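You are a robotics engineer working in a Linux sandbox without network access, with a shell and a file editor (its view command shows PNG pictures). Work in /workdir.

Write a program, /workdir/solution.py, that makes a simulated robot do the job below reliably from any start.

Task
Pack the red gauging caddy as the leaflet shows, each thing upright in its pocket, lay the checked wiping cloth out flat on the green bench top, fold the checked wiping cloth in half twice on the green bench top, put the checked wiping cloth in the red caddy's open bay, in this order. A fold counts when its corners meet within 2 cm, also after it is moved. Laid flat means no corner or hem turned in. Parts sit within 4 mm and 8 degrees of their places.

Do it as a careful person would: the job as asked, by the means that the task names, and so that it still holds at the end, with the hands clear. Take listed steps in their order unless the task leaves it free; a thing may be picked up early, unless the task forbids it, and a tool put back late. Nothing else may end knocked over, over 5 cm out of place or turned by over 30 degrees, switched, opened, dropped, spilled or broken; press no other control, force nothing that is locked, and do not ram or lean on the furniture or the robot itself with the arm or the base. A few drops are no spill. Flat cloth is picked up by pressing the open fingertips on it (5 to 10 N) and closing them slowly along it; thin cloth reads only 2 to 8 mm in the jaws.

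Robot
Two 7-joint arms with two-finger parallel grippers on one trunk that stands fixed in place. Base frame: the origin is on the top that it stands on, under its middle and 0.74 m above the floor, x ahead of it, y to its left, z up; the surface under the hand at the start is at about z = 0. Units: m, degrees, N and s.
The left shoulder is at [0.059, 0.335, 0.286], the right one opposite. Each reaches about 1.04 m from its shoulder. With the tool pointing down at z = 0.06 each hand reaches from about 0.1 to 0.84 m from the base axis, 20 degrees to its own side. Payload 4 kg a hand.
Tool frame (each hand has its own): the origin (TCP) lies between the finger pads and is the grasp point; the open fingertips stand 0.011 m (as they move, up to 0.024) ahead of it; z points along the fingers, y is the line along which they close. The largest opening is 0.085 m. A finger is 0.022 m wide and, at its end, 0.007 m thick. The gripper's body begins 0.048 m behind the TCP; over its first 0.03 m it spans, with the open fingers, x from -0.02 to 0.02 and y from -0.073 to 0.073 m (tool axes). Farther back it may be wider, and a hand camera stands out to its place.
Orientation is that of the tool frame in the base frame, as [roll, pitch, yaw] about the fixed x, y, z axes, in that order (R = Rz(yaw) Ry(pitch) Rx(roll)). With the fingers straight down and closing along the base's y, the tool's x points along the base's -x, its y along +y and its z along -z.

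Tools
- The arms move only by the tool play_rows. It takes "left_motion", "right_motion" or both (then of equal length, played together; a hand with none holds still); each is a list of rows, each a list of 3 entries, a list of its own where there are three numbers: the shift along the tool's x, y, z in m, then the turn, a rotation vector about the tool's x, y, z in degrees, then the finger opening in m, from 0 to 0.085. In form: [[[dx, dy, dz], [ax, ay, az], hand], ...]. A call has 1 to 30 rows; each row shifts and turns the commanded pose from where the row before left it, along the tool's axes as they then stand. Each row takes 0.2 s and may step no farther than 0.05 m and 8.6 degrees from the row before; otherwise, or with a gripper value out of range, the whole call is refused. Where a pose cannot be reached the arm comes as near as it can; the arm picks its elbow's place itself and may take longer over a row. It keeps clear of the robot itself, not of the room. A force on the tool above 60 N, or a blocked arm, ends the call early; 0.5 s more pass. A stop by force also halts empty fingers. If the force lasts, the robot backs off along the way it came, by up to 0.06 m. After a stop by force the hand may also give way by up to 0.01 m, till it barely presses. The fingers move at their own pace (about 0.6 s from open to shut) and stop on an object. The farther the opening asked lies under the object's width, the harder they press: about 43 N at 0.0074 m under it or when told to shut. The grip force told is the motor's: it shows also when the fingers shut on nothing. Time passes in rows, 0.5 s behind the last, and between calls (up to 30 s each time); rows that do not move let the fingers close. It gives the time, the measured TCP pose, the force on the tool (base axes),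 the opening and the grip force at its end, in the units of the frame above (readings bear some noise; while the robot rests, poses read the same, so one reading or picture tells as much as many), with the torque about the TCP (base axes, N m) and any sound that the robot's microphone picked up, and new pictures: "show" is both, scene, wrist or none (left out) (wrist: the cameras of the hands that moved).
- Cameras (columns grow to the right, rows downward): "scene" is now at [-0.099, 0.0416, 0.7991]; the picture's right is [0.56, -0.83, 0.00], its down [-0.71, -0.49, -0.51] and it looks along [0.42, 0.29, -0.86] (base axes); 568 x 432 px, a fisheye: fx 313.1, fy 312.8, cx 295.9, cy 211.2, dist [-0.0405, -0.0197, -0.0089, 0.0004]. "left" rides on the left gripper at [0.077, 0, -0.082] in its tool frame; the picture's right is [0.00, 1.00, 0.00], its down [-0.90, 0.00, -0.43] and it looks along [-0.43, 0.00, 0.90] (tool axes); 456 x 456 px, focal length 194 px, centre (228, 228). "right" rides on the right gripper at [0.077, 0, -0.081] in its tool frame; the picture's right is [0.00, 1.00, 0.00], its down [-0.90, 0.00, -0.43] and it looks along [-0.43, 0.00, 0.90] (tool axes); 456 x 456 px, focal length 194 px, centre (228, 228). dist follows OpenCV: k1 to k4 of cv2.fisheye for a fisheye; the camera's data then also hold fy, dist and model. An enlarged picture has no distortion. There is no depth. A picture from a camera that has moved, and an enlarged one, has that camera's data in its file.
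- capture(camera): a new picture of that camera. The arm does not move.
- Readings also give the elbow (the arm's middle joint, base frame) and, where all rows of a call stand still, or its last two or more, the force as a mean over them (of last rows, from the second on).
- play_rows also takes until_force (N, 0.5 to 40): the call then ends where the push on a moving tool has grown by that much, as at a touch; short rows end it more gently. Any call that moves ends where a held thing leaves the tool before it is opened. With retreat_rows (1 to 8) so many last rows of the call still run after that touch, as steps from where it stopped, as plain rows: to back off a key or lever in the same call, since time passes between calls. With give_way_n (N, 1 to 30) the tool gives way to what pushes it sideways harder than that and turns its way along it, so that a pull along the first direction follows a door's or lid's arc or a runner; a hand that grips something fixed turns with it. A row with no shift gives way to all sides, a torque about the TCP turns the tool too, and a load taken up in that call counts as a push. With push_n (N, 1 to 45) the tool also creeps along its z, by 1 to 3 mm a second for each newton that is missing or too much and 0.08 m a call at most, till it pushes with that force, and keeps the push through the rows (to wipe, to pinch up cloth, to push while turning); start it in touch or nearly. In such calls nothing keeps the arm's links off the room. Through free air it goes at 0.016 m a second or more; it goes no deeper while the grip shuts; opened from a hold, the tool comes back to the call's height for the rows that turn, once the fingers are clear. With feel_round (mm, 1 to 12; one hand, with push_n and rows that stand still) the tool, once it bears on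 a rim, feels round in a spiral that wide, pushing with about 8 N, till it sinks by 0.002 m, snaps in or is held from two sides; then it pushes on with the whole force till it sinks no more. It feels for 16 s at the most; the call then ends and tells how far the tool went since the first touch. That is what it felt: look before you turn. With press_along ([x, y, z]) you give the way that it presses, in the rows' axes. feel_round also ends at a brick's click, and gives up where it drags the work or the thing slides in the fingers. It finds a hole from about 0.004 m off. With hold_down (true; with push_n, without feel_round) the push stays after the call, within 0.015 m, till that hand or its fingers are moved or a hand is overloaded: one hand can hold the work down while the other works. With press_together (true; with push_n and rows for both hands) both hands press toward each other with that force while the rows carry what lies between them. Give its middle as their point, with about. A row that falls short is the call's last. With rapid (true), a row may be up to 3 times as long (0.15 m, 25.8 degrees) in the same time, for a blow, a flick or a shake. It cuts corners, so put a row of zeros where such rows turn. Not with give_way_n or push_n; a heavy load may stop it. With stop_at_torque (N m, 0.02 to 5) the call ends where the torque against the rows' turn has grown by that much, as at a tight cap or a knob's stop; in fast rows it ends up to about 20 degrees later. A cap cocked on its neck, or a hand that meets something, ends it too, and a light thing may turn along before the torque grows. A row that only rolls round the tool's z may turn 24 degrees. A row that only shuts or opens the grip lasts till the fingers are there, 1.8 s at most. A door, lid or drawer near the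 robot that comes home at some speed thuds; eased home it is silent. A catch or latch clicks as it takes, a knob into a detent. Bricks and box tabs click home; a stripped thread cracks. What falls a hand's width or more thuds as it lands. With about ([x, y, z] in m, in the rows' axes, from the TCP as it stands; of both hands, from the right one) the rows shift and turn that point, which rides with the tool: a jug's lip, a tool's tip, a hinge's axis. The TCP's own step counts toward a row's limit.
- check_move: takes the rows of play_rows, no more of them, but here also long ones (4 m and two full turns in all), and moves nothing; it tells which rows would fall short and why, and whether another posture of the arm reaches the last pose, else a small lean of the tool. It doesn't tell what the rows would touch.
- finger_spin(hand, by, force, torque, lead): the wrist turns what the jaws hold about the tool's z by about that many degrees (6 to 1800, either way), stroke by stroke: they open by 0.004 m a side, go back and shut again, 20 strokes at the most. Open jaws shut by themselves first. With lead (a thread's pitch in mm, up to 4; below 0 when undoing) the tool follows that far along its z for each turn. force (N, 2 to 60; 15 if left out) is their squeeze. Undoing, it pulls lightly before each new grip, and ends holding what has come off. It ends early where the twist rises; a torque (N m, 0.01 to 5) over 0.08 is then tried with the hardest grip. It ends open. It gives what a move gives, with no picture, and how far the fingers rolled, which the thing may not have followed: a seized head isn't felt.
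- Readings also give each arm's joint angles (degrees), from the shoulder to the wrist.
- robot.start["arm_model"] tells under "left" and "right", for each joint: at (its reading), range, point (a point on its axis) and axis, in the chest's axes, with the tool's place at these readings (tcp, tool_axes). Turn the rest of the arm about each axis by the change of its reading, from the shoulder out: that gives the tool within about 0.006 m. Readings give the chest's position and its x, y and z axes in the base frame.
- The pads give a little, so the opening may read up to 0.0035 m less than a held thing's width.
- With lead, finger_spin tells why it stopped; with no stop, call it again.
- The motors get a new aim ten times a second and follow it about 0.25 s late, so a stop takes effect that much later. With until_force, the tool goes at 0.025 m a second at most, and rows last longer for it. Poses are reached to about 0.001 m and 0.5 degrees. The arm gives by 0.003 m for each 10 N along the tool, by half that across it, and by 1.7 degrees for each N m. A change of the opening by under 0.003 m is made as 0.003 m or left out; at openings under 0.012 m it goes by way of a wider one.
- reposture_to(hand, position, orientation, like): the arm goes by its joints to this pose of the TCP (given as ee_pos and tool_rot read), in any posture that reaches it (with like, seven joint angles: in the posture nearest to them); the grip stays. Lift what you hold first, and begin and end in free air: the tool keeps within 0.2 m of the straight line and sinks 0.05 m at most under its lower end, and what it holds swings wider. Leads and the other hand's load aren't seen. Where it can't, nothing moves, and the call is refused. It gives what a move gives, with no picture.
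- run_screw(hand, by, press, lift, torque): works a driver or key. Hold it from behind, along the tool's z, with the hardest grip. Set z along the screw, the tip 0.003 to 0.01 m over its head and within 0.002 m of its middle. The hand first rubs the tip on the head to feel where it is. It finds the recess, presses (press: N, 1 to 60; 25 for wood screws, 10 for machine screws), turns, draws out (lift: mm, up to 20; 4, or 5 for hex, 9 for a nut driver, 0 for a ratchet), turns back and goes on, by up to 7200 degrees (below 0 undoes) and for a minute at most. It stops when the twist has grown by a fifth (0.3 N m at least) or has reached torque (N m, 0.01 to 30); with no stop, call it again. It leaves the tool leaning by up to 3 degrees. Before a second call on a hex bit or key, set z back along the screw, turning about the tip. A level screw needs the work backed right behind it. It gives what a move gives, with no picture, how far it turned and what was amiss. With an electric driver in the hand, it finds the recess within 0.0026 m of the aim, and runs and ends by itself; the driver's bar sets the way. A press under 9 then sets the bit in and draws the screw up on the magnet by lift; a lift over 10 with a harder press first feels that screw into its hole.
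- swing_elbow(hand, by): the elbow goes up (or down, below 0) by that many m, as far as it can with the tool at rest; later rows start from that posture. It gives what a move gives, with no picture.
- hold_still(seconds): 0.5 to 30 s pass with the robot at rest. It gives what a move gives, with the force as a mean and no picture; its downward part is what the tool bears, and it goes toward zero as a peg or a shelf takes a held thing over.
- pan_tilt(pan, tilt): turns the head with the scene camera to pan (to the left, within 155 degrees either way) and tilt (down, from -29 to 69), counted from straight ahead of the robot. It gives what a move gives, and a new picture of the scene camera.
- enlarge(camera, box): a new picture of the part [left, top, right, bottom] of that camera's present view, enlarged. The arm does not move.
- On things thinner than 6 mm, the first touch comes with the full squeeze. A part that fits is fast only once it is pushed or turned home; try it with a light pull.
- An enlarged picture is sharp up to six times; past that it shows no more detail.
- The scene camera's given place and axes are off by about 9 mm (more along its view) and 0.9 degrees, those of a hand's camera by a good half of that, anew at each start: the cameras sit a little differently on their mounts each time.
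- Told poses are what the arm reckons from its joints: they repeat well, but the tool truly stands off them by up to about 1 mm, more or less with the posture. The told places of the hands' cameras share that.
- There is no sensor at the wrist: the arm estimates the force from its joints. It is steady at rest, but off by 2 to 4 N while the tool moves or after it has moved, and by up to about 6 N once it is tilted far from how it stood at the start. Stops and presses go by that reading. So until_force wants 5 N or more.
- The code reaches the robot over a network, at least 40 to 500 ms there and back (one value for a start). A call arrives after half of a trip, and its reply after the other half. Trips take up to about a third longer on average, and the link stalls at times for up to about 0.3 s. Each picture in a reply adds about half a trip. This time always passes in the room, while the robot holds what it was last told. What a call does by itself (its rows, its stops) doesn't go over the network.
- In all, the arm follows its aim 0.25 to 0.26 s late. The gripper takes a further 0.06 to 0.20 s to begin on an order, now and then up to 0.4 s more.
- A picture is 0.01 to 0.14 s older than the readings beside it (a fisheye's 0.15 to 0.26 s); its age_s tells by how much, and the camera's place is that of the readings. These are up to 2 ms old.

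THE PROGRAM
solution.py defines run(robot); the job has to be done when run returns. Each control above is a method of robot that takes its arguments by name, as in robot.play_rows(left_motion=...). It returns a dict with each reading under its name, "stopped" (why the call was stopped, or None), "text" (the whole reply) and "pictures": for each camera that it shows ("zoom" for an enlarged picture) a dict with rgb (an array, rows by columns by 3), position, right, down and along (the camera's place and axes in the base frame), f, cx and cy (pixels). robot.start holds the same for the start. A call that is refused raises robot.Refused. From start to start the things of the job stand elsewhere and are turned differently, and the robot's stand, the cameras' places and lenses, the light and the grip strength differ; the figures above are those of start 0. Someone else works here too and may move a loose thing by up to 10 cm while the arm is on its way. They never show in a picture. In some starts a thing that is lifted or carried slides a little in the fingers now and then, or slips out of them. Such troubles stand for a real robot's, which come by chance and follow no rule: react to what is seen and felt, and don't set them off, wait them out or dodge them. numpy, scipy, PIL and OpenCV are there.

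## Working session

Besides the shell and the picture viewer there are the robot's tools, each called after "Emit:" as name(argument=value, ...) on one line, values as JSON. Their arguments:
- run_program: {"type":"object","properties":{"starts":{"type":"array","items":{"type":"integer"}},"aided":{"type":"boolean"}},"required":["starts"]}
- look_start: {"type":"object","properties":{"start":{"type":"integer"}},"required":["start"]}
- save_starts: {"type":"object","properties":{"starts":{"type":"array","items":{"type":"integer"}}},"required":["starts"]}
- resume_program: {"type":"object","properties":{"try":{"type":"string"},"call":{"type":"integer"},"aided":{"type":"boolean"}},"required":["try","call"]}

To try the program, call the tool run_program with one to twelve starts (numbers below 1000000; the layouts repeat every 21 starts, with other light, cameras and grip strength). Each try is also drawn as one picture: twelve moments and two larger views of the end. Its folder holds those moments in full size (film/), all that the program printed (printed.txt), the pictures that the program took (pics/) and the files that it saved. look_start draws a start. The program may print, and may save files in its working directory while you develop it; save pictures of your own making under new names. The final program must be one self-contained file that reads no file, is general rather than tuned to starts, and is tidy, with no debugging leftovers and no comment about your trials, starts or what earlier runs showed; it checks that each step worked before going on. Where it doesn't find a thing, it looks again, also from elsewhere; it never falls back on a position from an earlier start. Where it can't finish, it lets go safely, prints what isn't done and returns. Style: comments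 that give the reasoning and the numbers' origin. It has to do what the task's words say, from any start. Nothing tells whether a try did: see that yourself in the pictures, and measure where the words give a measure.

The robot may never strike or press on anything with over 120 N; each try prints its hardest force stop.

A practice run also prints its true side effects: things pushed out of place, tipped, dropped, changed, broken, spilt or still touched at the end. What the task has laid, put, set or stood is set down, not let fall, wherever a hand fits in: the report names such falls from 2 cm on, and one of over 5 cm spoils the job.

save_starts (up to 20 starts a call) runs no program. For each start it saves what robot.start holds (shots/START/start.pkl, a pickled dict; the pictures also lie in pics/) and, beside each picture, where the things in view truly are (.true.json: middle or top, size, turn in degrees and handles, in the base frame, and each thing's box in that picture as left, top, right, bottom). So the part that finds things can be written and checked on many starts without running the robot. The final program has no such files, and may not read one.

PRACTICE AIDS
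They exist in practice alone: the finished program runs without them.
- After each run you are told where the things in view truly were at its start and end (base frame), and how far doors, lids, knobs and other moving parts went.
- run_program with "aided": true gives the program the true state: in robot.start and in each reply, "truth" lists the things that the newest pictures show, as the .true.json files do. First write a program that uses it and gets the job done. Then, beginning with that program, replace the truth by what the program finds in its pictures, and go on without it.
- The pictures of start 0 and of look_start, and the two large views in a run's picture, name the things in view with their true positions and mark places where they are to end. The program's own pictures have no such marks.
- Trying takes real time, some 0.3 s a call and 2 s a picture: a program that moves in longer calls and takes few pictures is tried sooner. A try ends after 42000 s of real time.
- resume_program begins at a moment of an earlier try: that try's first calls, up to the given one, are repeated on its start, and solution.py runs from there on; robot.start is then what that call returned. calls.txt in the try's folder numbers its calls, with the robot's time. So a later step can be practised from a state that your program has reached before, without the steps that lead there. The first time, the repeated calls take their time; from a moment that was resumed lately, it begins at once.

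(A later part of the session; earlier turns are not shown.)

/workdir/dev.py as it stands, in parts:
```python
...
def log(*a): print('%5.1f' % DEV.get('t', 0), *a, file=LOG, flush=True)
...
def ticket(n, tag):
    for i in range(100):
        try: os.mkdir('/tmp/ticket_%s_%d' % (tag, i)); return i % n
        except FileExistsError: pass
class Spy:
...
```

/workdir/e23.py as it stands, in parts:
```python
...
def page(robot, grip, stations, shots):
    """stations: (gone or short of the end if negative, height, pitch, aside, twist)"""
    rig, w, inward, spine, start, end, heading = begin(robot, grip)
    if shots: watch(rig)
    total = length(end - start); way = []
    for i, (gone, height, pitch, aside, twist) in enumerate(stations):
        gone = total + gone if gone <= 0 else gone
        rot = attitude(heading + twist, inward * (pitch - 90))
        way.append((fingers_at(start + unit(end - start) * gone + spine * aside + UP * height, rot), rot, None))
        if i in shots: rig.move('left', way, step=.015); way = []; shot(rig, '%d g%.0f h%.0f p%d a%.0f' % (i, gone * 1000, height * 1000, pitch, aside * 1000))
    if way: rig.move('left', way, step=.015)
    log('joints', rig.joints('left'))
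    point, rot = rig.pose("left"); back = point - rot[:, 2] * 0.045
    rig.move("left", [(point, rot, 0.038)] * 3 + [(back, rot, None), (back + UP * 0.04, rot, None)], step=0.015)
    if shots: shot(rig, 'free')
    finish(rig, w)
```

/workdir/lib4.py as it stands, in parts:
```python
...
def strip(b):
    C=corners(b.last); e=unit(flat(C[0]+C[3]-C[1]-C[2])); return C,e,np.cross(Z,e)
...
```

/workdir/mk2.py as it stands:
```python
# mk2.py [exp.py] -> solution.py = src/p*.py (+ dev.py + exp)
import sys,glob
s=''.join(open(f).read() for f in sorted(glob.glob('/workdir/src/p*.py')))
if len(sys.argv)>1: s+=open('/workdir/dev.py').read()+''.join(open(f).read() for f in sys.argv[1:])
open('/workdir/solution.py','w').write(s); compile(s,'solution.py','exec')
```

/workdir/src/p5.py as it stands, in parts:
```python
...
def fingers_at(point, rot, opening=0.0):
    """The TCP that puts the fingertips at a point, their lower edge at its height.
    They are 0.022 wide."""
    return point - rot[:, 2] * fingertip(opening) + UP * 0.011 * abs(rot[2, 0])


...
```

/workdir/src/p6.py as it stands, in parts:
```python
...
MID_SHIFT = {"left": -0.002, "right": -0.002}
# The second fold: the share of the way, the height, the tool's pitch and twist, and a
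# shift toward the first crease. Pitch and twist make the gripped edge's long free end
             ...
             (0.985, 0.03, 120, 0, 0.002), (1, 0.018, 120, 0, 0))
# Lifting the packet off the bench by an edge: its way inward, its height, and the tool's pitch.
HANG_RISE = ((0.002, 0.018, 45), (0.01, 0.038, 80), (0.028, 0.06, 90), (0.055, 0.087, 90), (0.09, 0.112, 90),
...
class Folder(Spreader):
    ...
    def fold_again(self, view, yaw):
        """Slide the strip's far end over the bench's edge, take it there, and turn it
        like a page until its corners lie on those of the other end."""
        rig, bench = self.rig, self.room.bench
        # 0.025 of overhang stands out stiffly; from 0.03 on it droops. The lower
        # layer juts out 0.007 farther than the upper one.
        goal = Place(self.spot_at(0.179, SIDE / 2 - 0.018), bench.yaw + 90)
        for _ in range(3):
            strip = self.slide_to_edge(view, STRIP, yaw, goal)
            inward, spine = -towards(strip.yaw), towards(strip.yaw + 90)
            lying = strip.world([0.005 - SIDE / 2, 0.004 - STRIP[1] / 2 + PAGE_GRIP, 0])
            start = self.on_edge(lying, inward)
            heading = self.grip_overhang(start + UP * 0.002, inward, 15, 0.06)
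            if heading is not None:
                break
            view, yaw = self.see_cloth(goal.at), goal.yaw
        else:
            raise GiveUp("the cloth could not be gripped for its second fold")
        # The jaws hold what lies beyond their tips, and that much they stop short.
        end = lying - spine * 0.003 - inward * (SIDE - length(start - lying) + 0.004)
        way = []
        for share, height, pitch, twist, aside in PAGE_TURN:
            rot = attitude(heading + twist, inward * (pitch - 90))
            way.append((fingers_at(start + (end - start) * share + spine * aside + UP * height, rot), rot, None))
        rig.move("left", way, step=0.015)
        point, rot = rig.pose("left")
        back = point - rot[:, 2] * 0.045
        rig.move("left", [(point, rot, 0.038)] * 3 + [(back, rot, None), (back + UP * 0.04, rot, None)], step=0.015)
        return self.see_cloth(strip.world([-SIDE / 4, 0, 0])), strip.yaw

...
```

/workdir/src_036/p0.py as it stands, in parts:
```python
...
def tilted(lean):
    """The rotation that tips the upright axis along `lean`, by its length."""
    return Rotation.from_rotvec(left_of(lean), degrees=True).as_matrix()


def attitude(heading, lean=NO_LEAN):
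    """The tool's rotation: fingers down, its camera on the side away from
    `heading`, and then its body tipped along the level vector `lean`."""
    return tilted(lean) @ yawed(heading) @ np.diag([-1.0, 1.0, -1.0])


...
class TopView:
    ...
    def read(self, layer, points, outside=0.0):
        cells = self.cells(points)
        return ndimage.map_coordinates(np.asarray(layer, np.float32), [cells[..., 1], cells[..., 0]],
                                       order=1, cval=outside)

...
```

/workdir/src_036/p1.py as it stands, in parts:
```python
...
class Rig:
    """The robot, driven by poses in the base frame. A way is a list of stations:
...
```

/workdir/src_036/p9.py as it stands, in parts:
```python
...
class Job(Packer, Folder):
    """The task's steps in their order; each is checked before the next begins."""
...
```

Emit:
resume_program(try="044_start132", call=124, aided=true)

```text
start 132: the program ran to its end; ended at 268 s after 10 calls; force stops 0; side effects: none; picture: runs/045_start132/film.png
truly, at the start (base frame, m): dip bottle middle [0.204, 0.124, 0.048], turned 69.0 degrees; dip bottle middle [0.159, 0.046, 0.048], turned 145.0 degrees; dip tape middle [0.285, 0.028, 0.032], turned -54.0 degrees; water paste tub middle [0.351, -0.095, 0.026], turned 108.0 degrees; fuel paste tub middle [0.225, 0.205, 0.029], turned 98.0 degrees; dip weight middle [0.275, 0.163, 0.044], turned 10.0 degrees; safety torch middle [0.1, 0.141, 0.048], turned 146.0 degrees; cased thermometer middle [0.117, -0.018, 0.072], turned -135.0 degrees; checked wiping cloth middle [0.489, 0.629, 0.004], its own corners [[0.452, 0.673, 0.002], [0.271, 0.594, 0.014], [0.578, 0.61, 0.002], [0.702, 0.651, 0.001]], 69% lying open; green bench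 top top [0.403, 0.304, 0.0], turned -135.0 degrees; red caddy's open bay top [0.218, 0.425, 0.004], turned -135.0 degrees; leaflet middle [0.533, 0.155, 0.133], turned -134.0 degrees; gauging caddy middle [0.269, 0.375, 0.019], turned -135.0 degrees
truly, at the end (base frame, m): dip bottle middle [0.204, 0.124, 0.048], turned 69.0 degrees; dip bottle middle [0.159, 0.046, 0.048], turned 145.0 degrees; dip tape middle [0.285, 0.028, 0.032], turned -54.0 degrees; water paste tub middle [0.351, -0.095, 0.026], turned 108.0 degrees; fuel paste tub middle [0.225, 0.205, 0.029], turned 98.0 degrees; dip weight middle [0.275, 0.163, 0.044], turned 10.0 degrees; safety torch middle [0.1, 0.141, 0.048], turned 146.0 degrees; cased thermometer middle [0.117, -0.018, 0.072], turned -135.0 degrees; checked wiping cloth middle [0.479, 0.563, 0.008], its own corners [[0.579, 0.554, 0.027], [0.579, 0.566, 0.001], [0.589, 0.566, 0.009], [0.574, 0.546, 0.013]], 26% lying open; green bench top top [0.403, 0.304, 0.0], turned -135.0 degrees; red caddy's open bay top [0.218, 0.425, 0.004], turned -135.0 degrees; gauging caddy middle [0.269, 0.375, 0.019], turned -135.0 degrees; leaflet middle [0.533, 0.155, 0.133], turned -134.0 degrees
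```

Emit:
resume_program(try="044_start132", call=124, aided=true)

```text
start 132: the program ran to its end; ended at 284 s after 27 calls; force stops 0; side effects: none; picture: runs/046_start132/film.png
truly, at the start (base frame, m): dip bottle middle [0.204, 0.124, 0.048], turned 69.0 degrees; dip bottle middle [0.159, 0.046, 0.048], turned 145.0 degrees; dip tape middle [0.285, 0.028, 0.032], turned -54.0 degrees; water paste tub middle [0.351, -0.095, 0.026], turned 108.0 degrees; fuel paste tub middle [0.225, 0.205, 0.029], turned 98.0 degrees; dip weight middle [0.275, 0.163, 0.044], turned 10.0 degrees; safety torch middle [0.1, 0.141, 0.048], turned 146.0 degrees; cased thermometer middle [0.117, -0.018, 0.072], turned -135.0 degrees; checked wiping cloth middle [0.489, 0.629, 0.004], its own corners [[0.452, 0.673, 0.002], [0.271, 0.594, 0.014], [0.578, 0.61, 0.002], [0.702, 0.651, 0.001]], 69% lying open; green bench top top [0.403, 0.304, 0.0], turned -135.0 degrees; red caddy's open bay top [0.218, 0.425, 0.004], turned -135.0 degrees; leaflet middle [0.533, 0.155, 0.133], turned -134.0 degrees; gauging caddy middle [0.269, 0.375, 0.019], turned -135.0 degrees
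truly, at the end (base frame, m): dip bottle middle [0.204, 0.124, 0.048], turned 69.0 degrees; dip bottle middle [0.159, 0.046, 0.048], turned 145.0 degrees; dip tape middle [0.285, 0.028, 0.032], turned -54.0 degrees; water paste tub middle [0.351, -0.095, 0.026], turned 108.0 degrees; fuel paste tub middle [0.225, 0.205, 0.029], turned 98.0 degrees; dip weight middle [0.275, 0.163, 0.044], turned 10.0 degrees; safety torch middle [0.1, 0.141, 0.048], turned 146.0 degrees; cased thermometer middle [0.117, -0.018, 0.072], turned -135.0 degrees; checked wiping cloth middle [0.475, 0.566, 0.008], its own corners [[0.574, 0.558, 0.023], [0.576, 0.568, 0.001], [0.586, 0.568, 0.009], [0.568, 0.544, 0.011]], 26% lying open; green bench top top [0.403, 0.304, 0.0], turned -135.0 degrees; red caddy's open bay top [0.218, 0.425, 0.004], turned -135.0 degrees; gauging caddy middle [0.269, 0.375, 0.019], turned -135.0 degrees; leaflet middle [0.533, 0.155, 0.133], turned -134.0 degrees
```

```bash
cd /workdir; cat runs/045_start132/log.txt runs/046_start132/log.txt | cut -c1-200
```

```text
250.3 grip 0.0025 -135.1 [-87.3  87.5  -4.7  46.5 -45.4 104.8  53.9]
260.7 joints [ 10.3  64.1  43.8  73.9 -12.9  66.6 -20.4]
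266.6 END a [ 1.9 -6.5  0.5  4.1] b [ -3.7   4.8  11.8 -12.9] z [27.  1.  9. 13.] max 29 top 0.037
250.3 grip 0.0025 -135.1 [-87.3  87.5  -4.7  46.5 -45.4 104.8  53.9]
257.4 2 g45 h45 p115 a0 tip [763.2 243.6  46. ] c0 [34.4  5.3 25. ] c3 [43.6  1.8 21. ]
262.4 4 g108 h105 p140 a0 tip [764.9 182.2 107.5] c0 [34.1 -6.8 25.5] c3 [44.  -8.2 19.5]
265.2 6 g175 h120 p125 a10 tip [755.  114.4 121.2] c0 [36.9 -5.5 22.8] c3 [ 44.7 -10.4  16.8]
267.3 7 g207 h100 p120 a30 tip [735.8  82.6 100.2] c0 [ 37.7 -10.5  18.8] c3 [ 43.4 -17.6  10.8]
269.3 8 g235 h75 p120 a38 tip [728.   54.8  74.8] c0 [ 38.5 -12.3  17.2] c3 [ 42.7 -20.8   9.2]
271.4 9 g255 h50 p120 a18 tip [749.1  34.9  49.7] c0 [ 37.9 -11.6  18.3] c3 [ 23.1 -34.9  -2.7]
273.3 10 g265 h30 p120 a2 tip [763.5  24.5  30.1] c0 [37.6 -9.6 18.9] c3 [  3.7 -30.8  -8.1]
275.0 11 g269 h18 p120 a0 tip [766.7  20.8  18.8] c0 [ 38.  -10.9  18.2] c3 [  6.2 -30.   -4.8]
275.0 joints [  2.3  59.6  25.9  73.1   4.   66.3 -32.6]
279.0 free tip [766.4  -2.   97.8] c0 [ 34.   -9.3 -74.8] c3 [ 19.9 -15.  -86.8]
282.6 END a [-0.4 -6.   1.1  5.3] b [ -2.5   6.   13.1 -16.6] z [23.  1.  9. 11.] max 30 top 0.036
```

View /workdir/runs/046_start132/strip.png

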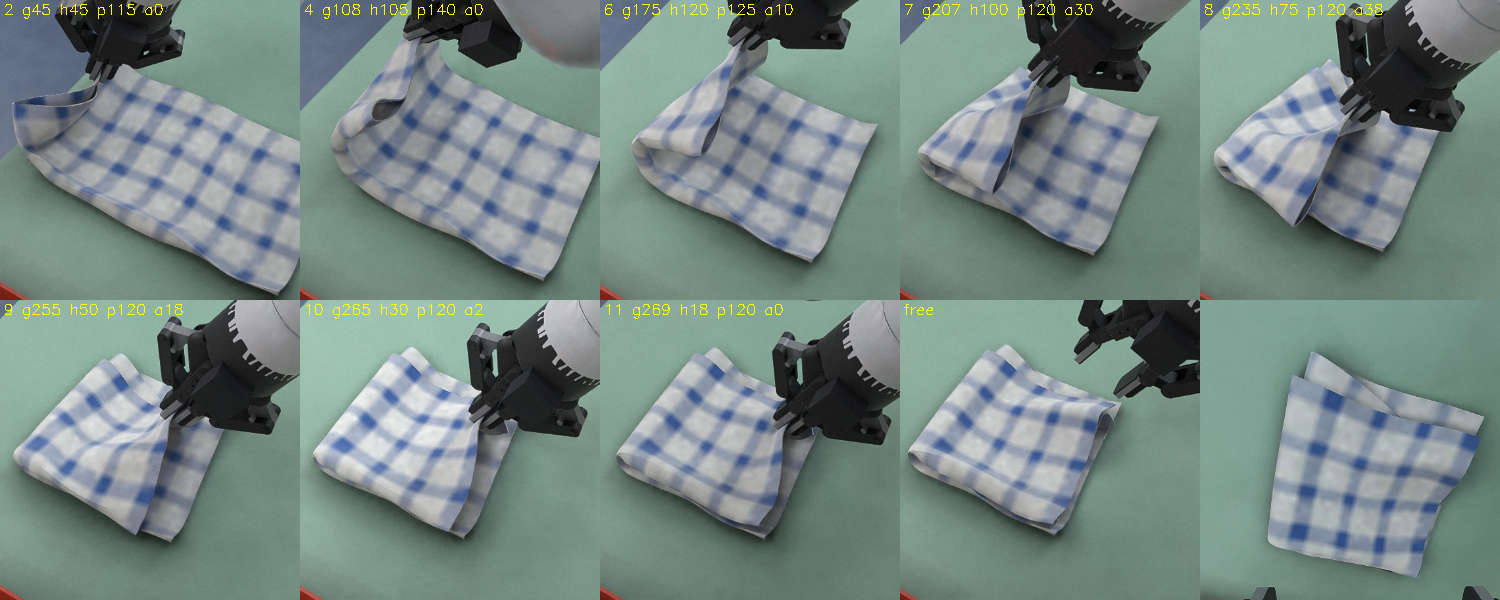

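```bash
cd /workdir; python - <<'E'
s=open('e23.py').read()
s=s.replace("for i, (gone, height, pitch, aside, twist) in enumerate(stations):","for i, (gone, height, pitch, aside, twist, *roll) in enumerate(stations):")
s=s.replace("rot = attitude(heading + twist, inward * (pitch - 90))\n        way.append((fingers_at(start + unit","rot = tilted(spine * sum(roll)) @ attitude(heading + twist, inward * (pitch - 90))\n        way.append((fingers_at(start + unit")
open('e23.py','w').write(s)
E
cat > e24.py <<'E'
def run(robot):
    v = ticket(100, 'e24b'); k = 1.25
    st = [(.005, .016, 45, 0, 2), (.02, .03, 85, 0, 15), (.045, .045, 115, 0, 25), (.08, .075, 135, 0, 25), (.108, .105, 140, 0, 25), (.14, .122, 135, 0, 25)]
    st += [
        [(.175, .12, 125, .01, 12), (-.062, .1, 120, .03, 0), (-.034, .075, 120, .0375, -4), (-.010, .062, 120, .0175, 0), (-.001, .04, 120, .004, 0), (0, .018, 120, 0, 0)],
        [(.175, .12, 125, .01, 12), (-.062, .1, 120, .03, 0, 5), (-.034, .075, 120, .0375, -4, 20), (-.014, .05, 120, .0175, 0, 20), (-.004, .03, 120, .0025, 0, 10), (0, .018, 120, 0, 0)],
        [(.175, .12, 125, .005, 12, -15), (-.062, .1, 120, .014, 0, -25), (-.034, .075, 120, .018, -4, -25), (-.014, .05, 120, .008, 0, -12), (-.004, .03, 120, .001, 0, -3), (0, .018, 120, 0, 0)],
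        [(.175, .12, 125, .008, 12), (-.062, .1, 120, .024, 0), (-.034, .075, 120, .03, -4), (-.014, .05, 120, .014, 0), (-.004, .03, 120, .002, 0), (0, .018, 120, 0, 0)],
    ][v]
    log('VAR', v); page(robot, .05, st, (8, 9, 11))
E
python mk2.py e23.py e24.py
```

```text
(no output)
```

Emit:
resume_program(try="044_start132", call=124, aided=true)

```text
start 132: the program ran to its end; ended at 277 s after 18 calls; force stops 0; side effects: none; picture: runs/047_start132/film.png
truly, at the start (base frame, m): dip bottle middle [0.204, 0.124, 0.048], turned 69.0 degrees; dip bottle middle [0.159, 0.046, 0.048], turned 145.0 degrees; dip tape middle [0.285, 0.028, 0.032], turned -54.0 degrees; water paste tub middle [0.351, -0.095, 0.026], turned 108.0 degrees; fuel paste tub middle [0.225, 0.205, 0.029], turned 98.0 degrees; dip weight middle [0.275, 0.163, 0.044], turned 10.0 degrees; safety torch middle [0.1, 0.141, 0.048], turned 146.0 degrees; cased thermometer middle [0.117, -0.018, 0.072], turned -135.0 degrees; checked wiping cloth middle [0.489, 0.629, 0.004], its own corners [[0.452, 0.673, 0.002], [0.271, 0.594, 0.014], [0.578, 0.61, 0.002], [0.702, 0.651, 0.001]], 69% lying open; green bench top top [0.403, 0.304, 0.0], turned -135.0 degrees; red caddy's open bay top [0.218, 0.425, 0.004], turned -135.0 degrees; leaflet middle [0.533, 0.155, 0.133], turned -134.0 degrees; gauging caddy middle [0.269, 0.375, 0.019], turned -135.0 degrees
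truly, at the end (base frame, m): dip bottle middle [0.204, 0.124, 0.048], turned 69.0 degrees; dip bottle middle [0.159, 0.046, 0.048], turned 145.0 degrees; dip tape middle [0.285, 0.028, 0.032], turned -54.0 degrees; water paste tub middle [0.351, -0.095, 0.026], turned 108.0 degrees; fuel paste tub middle [0.225, 0.205, 0.029], turned 98.0 degrees; dip weight middle [0.275, 0.163, 0.044], turned 10.0 degrees; safety torch middle [0.1, 0.141, 0.048], turned 146.0 degrees; cased thermometer middle [0.117, -0.018, 0.072], turned -135.0 degrees; checked wiping cloth middle [0.473, 0.568, 0.006], its own corners [[0.574, 0.565, 0.006], [0.574, 0.573, 0.001], [0.585, 0.573, 0.004], [0.579, 0.553, 0.003]], 26% lying open; green bench top top [0.403, 0.304, 0.0], turned -135.0 degrees; red caddy's open bay top [0.218, 0.425, 0.004], turned -135.0 degrees; gauging caddy middle [0.269, 0.375, 0.019], turned -135.0 degrees; leaflet middle [0.533, 0.155, 0.133], turned -134.0 degrees
```

Emit:
resume_program(try="044_start132", call=124, aided=true)

```text
start 132: the program ran to its end; ended at 276 s after 18 calls; force stops 0; side effects: none; picture: runs/048_start132/film.png
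truly, at the start (base frame, m): dip bottle middle [0.204, 0.124, 0.048], turned 69.0 degrees; dip bottle middle [0.159, 0.046, 0.048], turned 145.0 degrees; dip tape middle [0.285, 0.028, 0.032], turned -54.0 degrees; water paste tub middle [0.351, -0.095, 0.026], turned 108.0 degrees; fuel paste tub middle [0.225, 0.205, 0.029], turned 98.0 degrees; dip weight middle [0.275, 0.163, 0.044], turned 10.0 degrees; safety torch middle [0.1, 0.141, 0.048], turned 146.0 degrees; cased thermometer middle [0.117, -0.018, 0.072], turned -135.0 degrees; checked wiping cloth middle [0.489, 0.629, 0.004], its own corners [[0.452, 0.673, 0.002], [0.271, 0.594, 0.014], [0.578, 0.61, 0.002], [0.702, 0.651, 0.001]], 69% lying open; green bench top top [0.403, 0.304, 0.0], turned -135.0 degrees; red caddy's open bay top [0.218, 0.425, 0.004], turned -135.0 degrees; leaflet middle [0.533, 0.155, 0.133], turned -134.0 degrees; gauging caddy middle [0.269, 0.375, 0.019], turned -135.0 degrees
truly, at the end (base frame, m): dip bottle middle [0.204, 0.124, 0.048], turned 69.0 degrees; dip bottle middle [0.159, 0.046, 0.048], turned 145.0 degrees; dip tape middle [0.285, 0.028, 0.032], turned -54.0 degrees; water paste tub middle [0.351, -0.095, 0.026], turned 108.0 degrees; fuel paste tub middle [0.225, 0.205, 0.029], turned 98.0 degrees; dip weight middle [0.275, 0.163, 0.044], turned 10.0 degrees; safety torch middle [0.1, 0.141, 0.048], turned 146.0 degrees; cased thermometer middle [0.117, -0.018, 0.072], turned -135.0 degrees; checked wiping cloth middle [0.472, 0.57, 0.006], its own corners [[0.572, 0.567, 0.007], [0.574, 0.571, 0.001], [0.585, 0.57, 0.004], [0.579, 0.567, 0.005]], 27% lying open; green bench top top [0.403, 0.304, 0.0], turned -135.0 degrees; red caddy's open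 bay top [0.218, 0.425, 0.004], turned -135.0 degrees; gauging caddy middle [0.269, 0.375, 0.019], turned -135.0 degrees; leaflet middle [0.533, 0.155, 0.133], turned -134.0 degrees
```

Emit:
resume_program(try="044_start132", call=124, aided=true)

```text
start 132: the program ran to its end; ended at 276 s after 18 calls; force stops 0; side effects: none; picture: runs/049_start132/film.png
truly, at the start (base frame, m): dip bottle middle [0.204, 0.124, 0.048], turned 69.0 degrees; dip bottle middle [0.159, 0.046, 0.048], turned 145.0 degrees; dip tape middle [0.285, 0.028, 0.032], turned -54.0 degrees; water paste tub middle [0.351, -0.095, 0.026], turned 108.0 degrees; fuel paste tub middle [0.225, 0.205, 0.029], turned 98.0 degrees; dip weight middle [0.275, 0.163, 0.044], turned 10.0 degrees; safety torch middle [0.1, 0.141, 0.048], turned 146.0 degrees; cased thermometer middle [0.117, -0.018, 0.072], turned -135.0 degrees; checked wiping cloth middle [0.489, 0.629, 0.004], its own corners [[0.452, 0.673, 0.002], [0.271, 0.594, 0.014], [0.578, 0.61, 0.002], [0.702, 0.651, 0.001]], 69% lying open; green bench top top [0.403, 0.304, 0.0], turned -135.0 degrees; red caddy's open bay top [0.218, 0.425, 0.004], turned -135.0 degrees; leaflet middle [0.533, 0.155, 0.133], turned -134.0 degrees; gauging caddy middle [0.269, 0.375, 0.019], turned -135.0 degrees
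truly, at the end (base frame, m): dip bottle middle [0.204, 0.124, 0.048], turned 69.0 degrees; dip bottle middle [0.159, 0.046, 0.048], turned 145.0 degrees; dip tape middle [0.285, 0.028, 0.032], turned -54.0 degrees; water paste tub middle [0.351, -0.095, 0.026], turned 108.0 degrees; fuel paste tub middle [0.225, 0.205, 0.029], turned 98.0 degrees; dip weight middle [0.275, 0.163, 0.044], turned 10.0 degrees; safety torch middle [0.1, 0.141, 0.048], turned 146.0 degrees; cased thermometer middle [0.117, -0.018, 0.072], turned -135.0 degrees; checked wiping cloth middle [0.472, 0.57, 0.007], its own corners [[0.573, 0.571, 0.008], [0.573, 0.57, 0.001], [0.584, 0.571, 0.009], [0.541, 0.536, 0.005]], 26% lying open; green bench top top [0.403, 0.304, 0.0], turned -135.0 degrees; red caddy's open bay top [0.218, 0.425, 0.004], turned -135.0 degrees; gauging caddy middle [0.269, 0.375, 0.019], turned -135.0 degrees; leaflet middle [0.533, 0.155, 0.133], turned -134.0 degrees
```

Emit:
resume_program(try="044_start132", call=124, aided=true)

```text
start 132: the program ran to its end; ended at 276 s after 18 calls; force stops 0; side effects: none; picture: runs/050_start132/film.png
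truly, at the start (base frame, m): dip bottle middle [0.204, 0.124, 0.048], turned 69.0 degrees; dip bottle middle [0.159, 0.046, 0.048], turned 145.0 degrees; dip tape middle [0.285, 0.028, 0.032], turned -54.0 degrees; water paste tub middle [0.351, -0.095, 0.026], turned 108.0 degrees; fuel paste tub middle [0.225, 0.205, 0.029], turned 98.0 degrees; dip weight middle [0.275, 0.163, 0.044], turned 10.0 degrees; safety torch middle [0.1, 0.141, 0.048], turned 146.0 degrees; cased thermometer middle [0.117, -0.018, 0.072], turned -135.0 degrees; checked wiping cloth middle [0.489, 0.629, 0.004], its own corners [[0.452, 0.673, 0.002], [0.271, 0.594, 0.014], [0.578, 0.61, 0.002], [0.702, 0.651, 0.001]], 69% lying open; green bench top top [0.403, 0.304, 0.0], turned -135.0 degrees; red caddy's open bay top [0.218, 0.425, 0.004], turned -135.0 degrees; leaflet middle [0.533, 0.155, 0.133], turned -134.0 degrees; gauging caddy middle [0.269, 0.375, 0.019], turned -135.0 degrees
truly, at the end (base frame, m): dip bottle middle [0.204, 0.124, 0.048], turned 69.0 degrees; dip bottle middle [0.159, 0.046, 0.048], turned 145.0 degrees; dip tape middle [0.285, 0.028, 0.032], turned -54.0 degrees; water paste tub middle [0.351, -0.095, 0.026], turned 108.0 degrees; fuel paste tub middle [0.225, 0.205, 0.029], turned 98.0 degrees; dip weight middle [0.275, 0.163, 0.044], turned 10.0 degrees; safety torch middle [0.1, 0.141, 0.048], turned 146.0 degrees; cased thermometer middle [0.117, -0.018, 0.072], turned -135.0 degrees; checked wiping cloth middle [0.472, 0.569, 0.006], its own corners [[0.572, 0.565, 0.007], [0.574, 0.571, 0.001], [0.585, 0.57, 0.004], [0.578, 0.564, 0.005]], 27% lying open; green bench top top [0.403, 0.304, 0.0], turned -135.0 degrees; red caddy's open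 bay top [0.218, 0.425, 0.004], turned -135.0 degrees; gauging caddy middle [0.269, 0.375, 0.019], turned -135.0 degrees; leaflet middle [0.533, 0.155, 0.133], turned -134.0 degrees
```

```bash
cd /workdir; cat > ss.py <<'E'
import sys,glob,cv2,numpy as np
ims=[]
for n in sys.argv[1:]:
    d=glob.glob('runs/%s_start*'%n)[0]; ims.append(cv2.imread(d+'/strip.png')); print(n, ''.join(l[:150] for l in open(d+'/log.txt') if 'joints' not in l and 'free' not in l and ' grip ' not in l))
cv2.imwrite('/tmp/a.png',cv2.resize(np.vstack(ims),None,fx=.85,fy=.85))
E
python ss.py 047 048 049 050
```

```text
047   0.0 VAR 0
263.5 8 g235 h75 p120 a38 tip [729.3  54.3  71.3] c0 [ 38.6 -13.3  16.7] c3 [ 42.8 -21.8   8.7]
266.3 9 g259 h62 p120 a18 tip [748.3  30.3  62. ] c0 [ 38.  -10.5  17. ] c3 [ 37.3 -28.2   3. ]
268.8 11 g269 h18 p120 a0 tip [766.1  21.1  17.9] c0 [ 38.6 -11.2  18.1] c3 [ 20.9 -33.1   0.1]
275.3 END a [-2.1 -7.8  0.   9.9] b [-3.5  2.1  9.9 -8.5] z [6. 1. 4. 3.] max 21 top 0.027

048   0.0 VAR 1
262.9 8 g235 h75 p120 a38 tip [728.5  54.2  76.1] c0 [ 29.6 -13.2  28.9] c3 [ 31.7 -30.8  12.9]
266.1 9 g255 h50 p120 a18 tip [748.7  34.8  53.5] c0 [29.1 -9.4 30.5] c3 [ 37.6 -22.1  14.5]
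268.4 11 g269 h18 p120 a0 tip [766.5  20.1  18.2] c0 [ 37.5 -10.9  17.8] c3 [ 41.  -22.9   3.8]
275.0 END a [-2.7 -4.1  4.4  2.3] b [-5.1 -0.9  6.2 -0.2] z [7. 1. 4. 5.] max 14 top 0.031

049   0.0 VAR 2
262.7 8 g235 h75 p120 a18 tip [747.9  53.9  77.4] c0 [ 41.9 -12.1  -0.4] c3 [ 39.8 -24.2 -11.4]
265.4 9 g255 h50 p120 a8 tip [758.2  34.4  52.9] c0 [ 41.5 -11.1  10.1] c3 [ 20.3 -33.7  -8.9]
267.6 11 g269 h18 p120 a0 tip [766.4  21.3  18. ] c0 [ 38.3 -11.4  18. ] c3 [ -0.6 -26.2  -5. ]
274.2 END a [-2.7 -1.9  5.1 -0.5] b [ 10.1   9.4  17.9 -37.3] z [8. 1. 9. 5.] max 56 top 0.031

050   0.0 VAR 3
262.5 8 g235 h75 p120 a30 tip [735.7  54.   72.8] c0 [ 37.9 -13.   17.2] c3 [ 42.2 -21.5   9.2]
265.2 9 g255 h50 p120 a14 tip [752.3  34.9  49.7] c0 [ 37.6 -11.6  18.3] c3 [ 31.2 -32.1  -0.7]
267.5 11 g269 h18 p120 a0 tip [766.3  20.1  18.1] c0 [ 37.7 -10.9  17.9] c3 [ 38.4 -25.7   1.9]
274.2 END a [-1.9 -4.8  3.7  3. ] b [-5.5  0.2  7.2 -1.9] z [7. 1. 4. 5.] max 14 top 0.029
```

View /tmp/a.png

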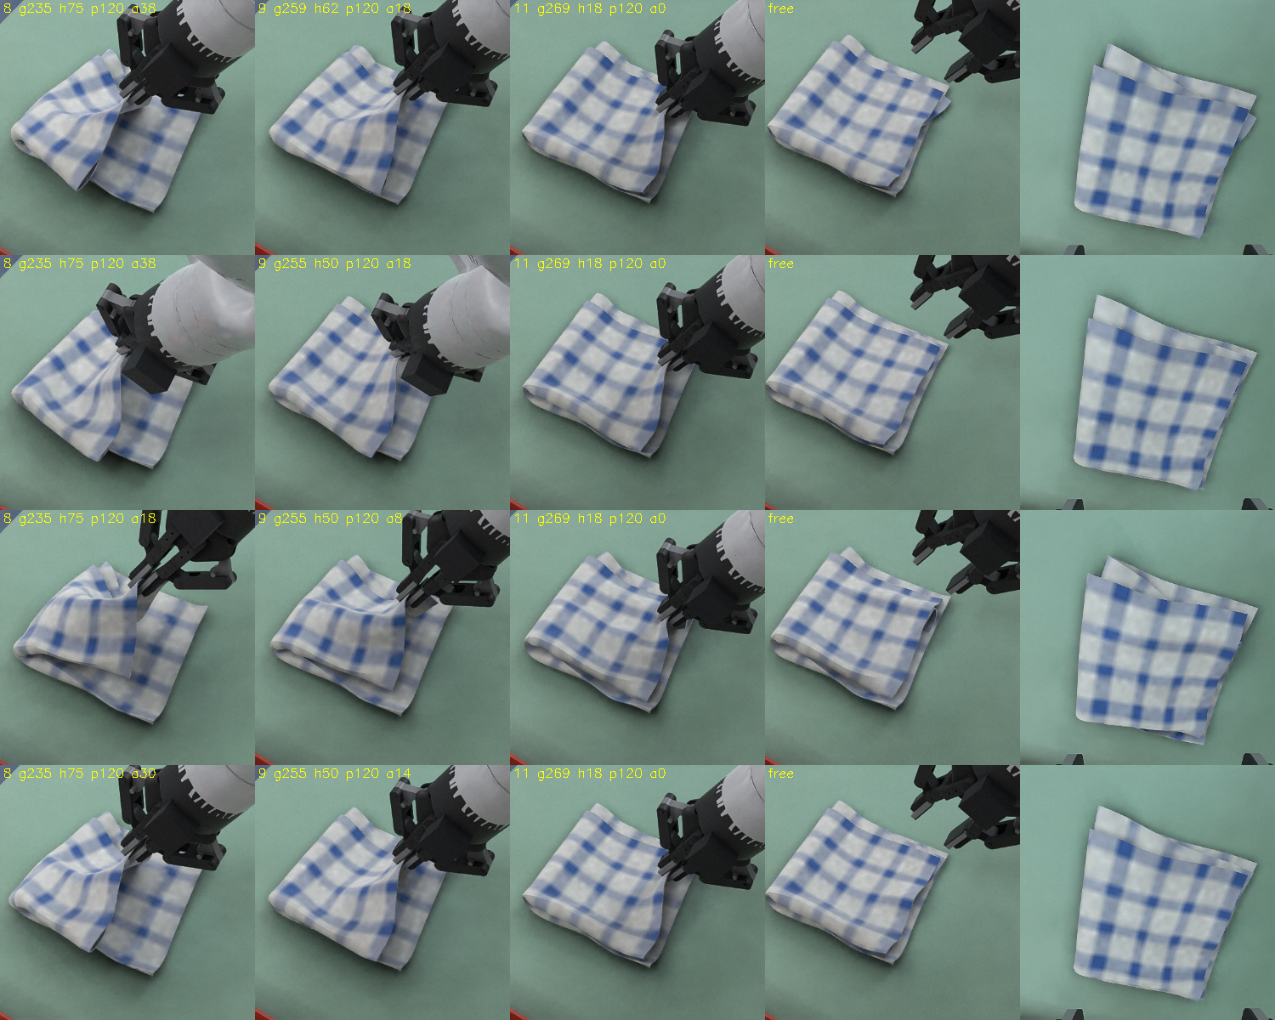

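```bash
cd /workdir; python - <<'E'
s=open('src/p6.py').read()
a=s.index("# The second fold:"); b=s.index("# Lifting the packet")
s=s[:a]+'''# The second fold: the share of the way, the height, the tool's pitch, twist and roll, and a
# shift toward the first crease. Pitch and twist make the gripped edge's long free end flop
# forward. The shift lands that end outside the crease, so it cannot tuck under, and the roll
# keeps the hems in the air until the shift is taken back.
PAGE_TURN = ((0.02, 0.016, 45, 2, 0, 0), (0.07, 0.03, 85, 15, 0, 0), (0.165, 0.045, 115, 25, 0, 0),
             (0.29, 0.075, 135, 25, 0, 0), (0.395, 0.105, 140, 25, 0, 0), (0.51, 0.122, 135, 25, 0, 0),
             (0.64, 0.12, 125, 12, 0, 0.008), (0.775, 0.1, 120, 0, 5, 0.024), (0.875, 0.075, 120, -4, 20, 0.03),
             (0.95, 0.05, 120, 0, 20, 0.014), (0.985, 0.03, 120, 0, 10, 0.002), (1, 0.018, 120, 0, 0, 0))
'''+s[b:]
s=s.replace('''        for share, height, pitch, twist, aside in PAGE_TURN:
            rot = attitude(heading + twist, inward * (pitch - 90))
''','''        for share, height, pitch, twist, roll, aside in PAGE_TURN:
            rot = tilted(spine * roll) @ attitude(heading + twist, inward * (pitch - 90))
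''')
open('src/p6.py','w').write(s)
E
cat > x5.py <<'E'
def run(robot):
    global PAGE_TURN
    v = ticket(12, 'x51'); r, k = ((1, 1), (1, 1.25), (1, 1.5))[v % 3]
    log('VAR', v, 'roll x', r, 'aside x', k)
    PAGE_TURN = tuple(s[:4] + (s[4] * r, s[5] * k) for s in PAGE_TURN)
    rig = DEV['rig'] = Rig(Spy(robot)); w = DEV['worker'] = Job(rig)
    for part in (w.do, w.finish):
        try: part()
        except GiveUp as e: log('GIVEUP', e)
        except Exception: log(traceback.format_exc())
    log('TODO', w.to_do, 'real', time.time() - T0)
E
python mk2.py devc.py x5.py; cat sm.sh; cat fake.py | head -30
```

```text
#!/bin/bash
# sm.sh batch : one summary line per try
for r in runs/$1_*; do f=$r/log.txt; [ -f $f ] || continue
echo "$(basename $r | sed 's/.*start//') $(grep -m1 VAR $f | sed -E 's/.*VAR //; s/.left.: 0.0125, .right.: //') | pl $(grep -c ploughed $f) | w $(sed -n '/== fold_once/,$p' $f | grep -E ' pinch (left|right)' | awk '{printf "%s%s ",substr($3,1,1),$6}')| M1 $(sed -n '/== fold_once/,$p' $f | grep 'CL seen PAIRS' | head -1 | awk '{print $6,$8}') | $(grep 'SPREAD' $f | grep -E 'seen|END' | awk '{printf "%s ",$5}')| $(grep -E 'GIVEUP|Error|stowed' $f | cut -c7-80 | tr '\n' ' ')"; done
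# dry run of the cloth code on a kinematic fake with a drawn cloth
import sys,os
os.makedirs('/tmp/fk',exist_ok=True); src=open('/workdir/solution.py').read(); os.chdir('/tmp/fk'); exec(src)
class Fake:
    class Refused(Exception): pass
    def __init__(s):
        s.P={'left':[np.array([.43,.55,.25]),attitude(230)],'right':[np.array([.3,-.15,.5]),attitude(217)]}; s.w={'left':.085,'right':.085}; s.t=0
        s.cloth=Place(np.array([.78,.09,0])@BM,68); s.size=SHEET; s.start=s.reply()
    def reply(s,**k):
        r={'t':s.t,'stopped':None}
        for h,(p,R) in s.P.items(): r.update({h+'_ee_pos':p.tolist(),h+'_tool_rot':Rotation.from_matrix(R).as_euler('xyz',degrees=True).tolist(),h+'_grip_width':max(s.w[h],.0025),h+'_ft_force':[0,0,0],h+'_joint angles':[0]*7})
        c=s.cloth.world(CORNERS*[*s.size,0]/2)
        r['truth']=[{'name':'cloth','own_corners':c.tolist(),'lies_open':1,'top_z':0}]; r.update(k); return r
    def play_rows(s,left_motion=None,right_motion=None,**k):
        for h,rows in(('left',left_motion),('right',right_motion)):
            if rows is None: continue
            assert 0<len(rows)<=30; json.dumps(rows); json.dumps(k)
            for sh,tu,op in rows:
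                assert length(sh)<=.05 and length(tu)<=8.6 and 0<=op<=.085,(sh,tu,op)
                p,R=s.P[h]; q=p+R@sh; Q=R@Rotation.from_rotvec(tu,degrees=True).as_matrix()
                if k.get('push_n')==7:
                    a=wrap(heading_and_lean(Q)[0]-heading_and_lean(R)[0])*(.65 if s.size==SHEET else .97); s.cloth=Place(flat(q)+yawed(a)@flat(s.cloth.at-p),s.cloth.yaw+a)
                if 'until_force' in k: q[2]=max(q[2],fingers_at(UP*.001,Q,op)[2])
                d=wrist_distance(h,q,Q); wt=wrist_turn(h,q,heading_and_lean(Q)[0])
                if not .25<d<.715 or not 15<wt<345: print('REACH',DEV.get('tag'),h,uvz(q),'%.3f'%d,'%.0f'%wt)
                s.P[h]=[q,Q]; s.w[h]=op
            s.t+=.2*len(rows)/(2 if left_motion and right_motion else 1)
        if left_motion and right_motion and left_motion[-1][2]>0:
            a,b=(flat(s.P[h][0]+s.P[h][1][:,2]*.024) for h in HANDS); y=bearing(a-b); s.cloth=Place((a+b)/2-towards(y+90)*.07,y); s.size=STRIP
        if left_motion and left_motion[0][2]==.038 and DEV['tag']=='fold_again': s.cloth=Place(s.cloth.world([-SIDE/4,0,0]),s.cloth.yaw); s.size=PACKET
```

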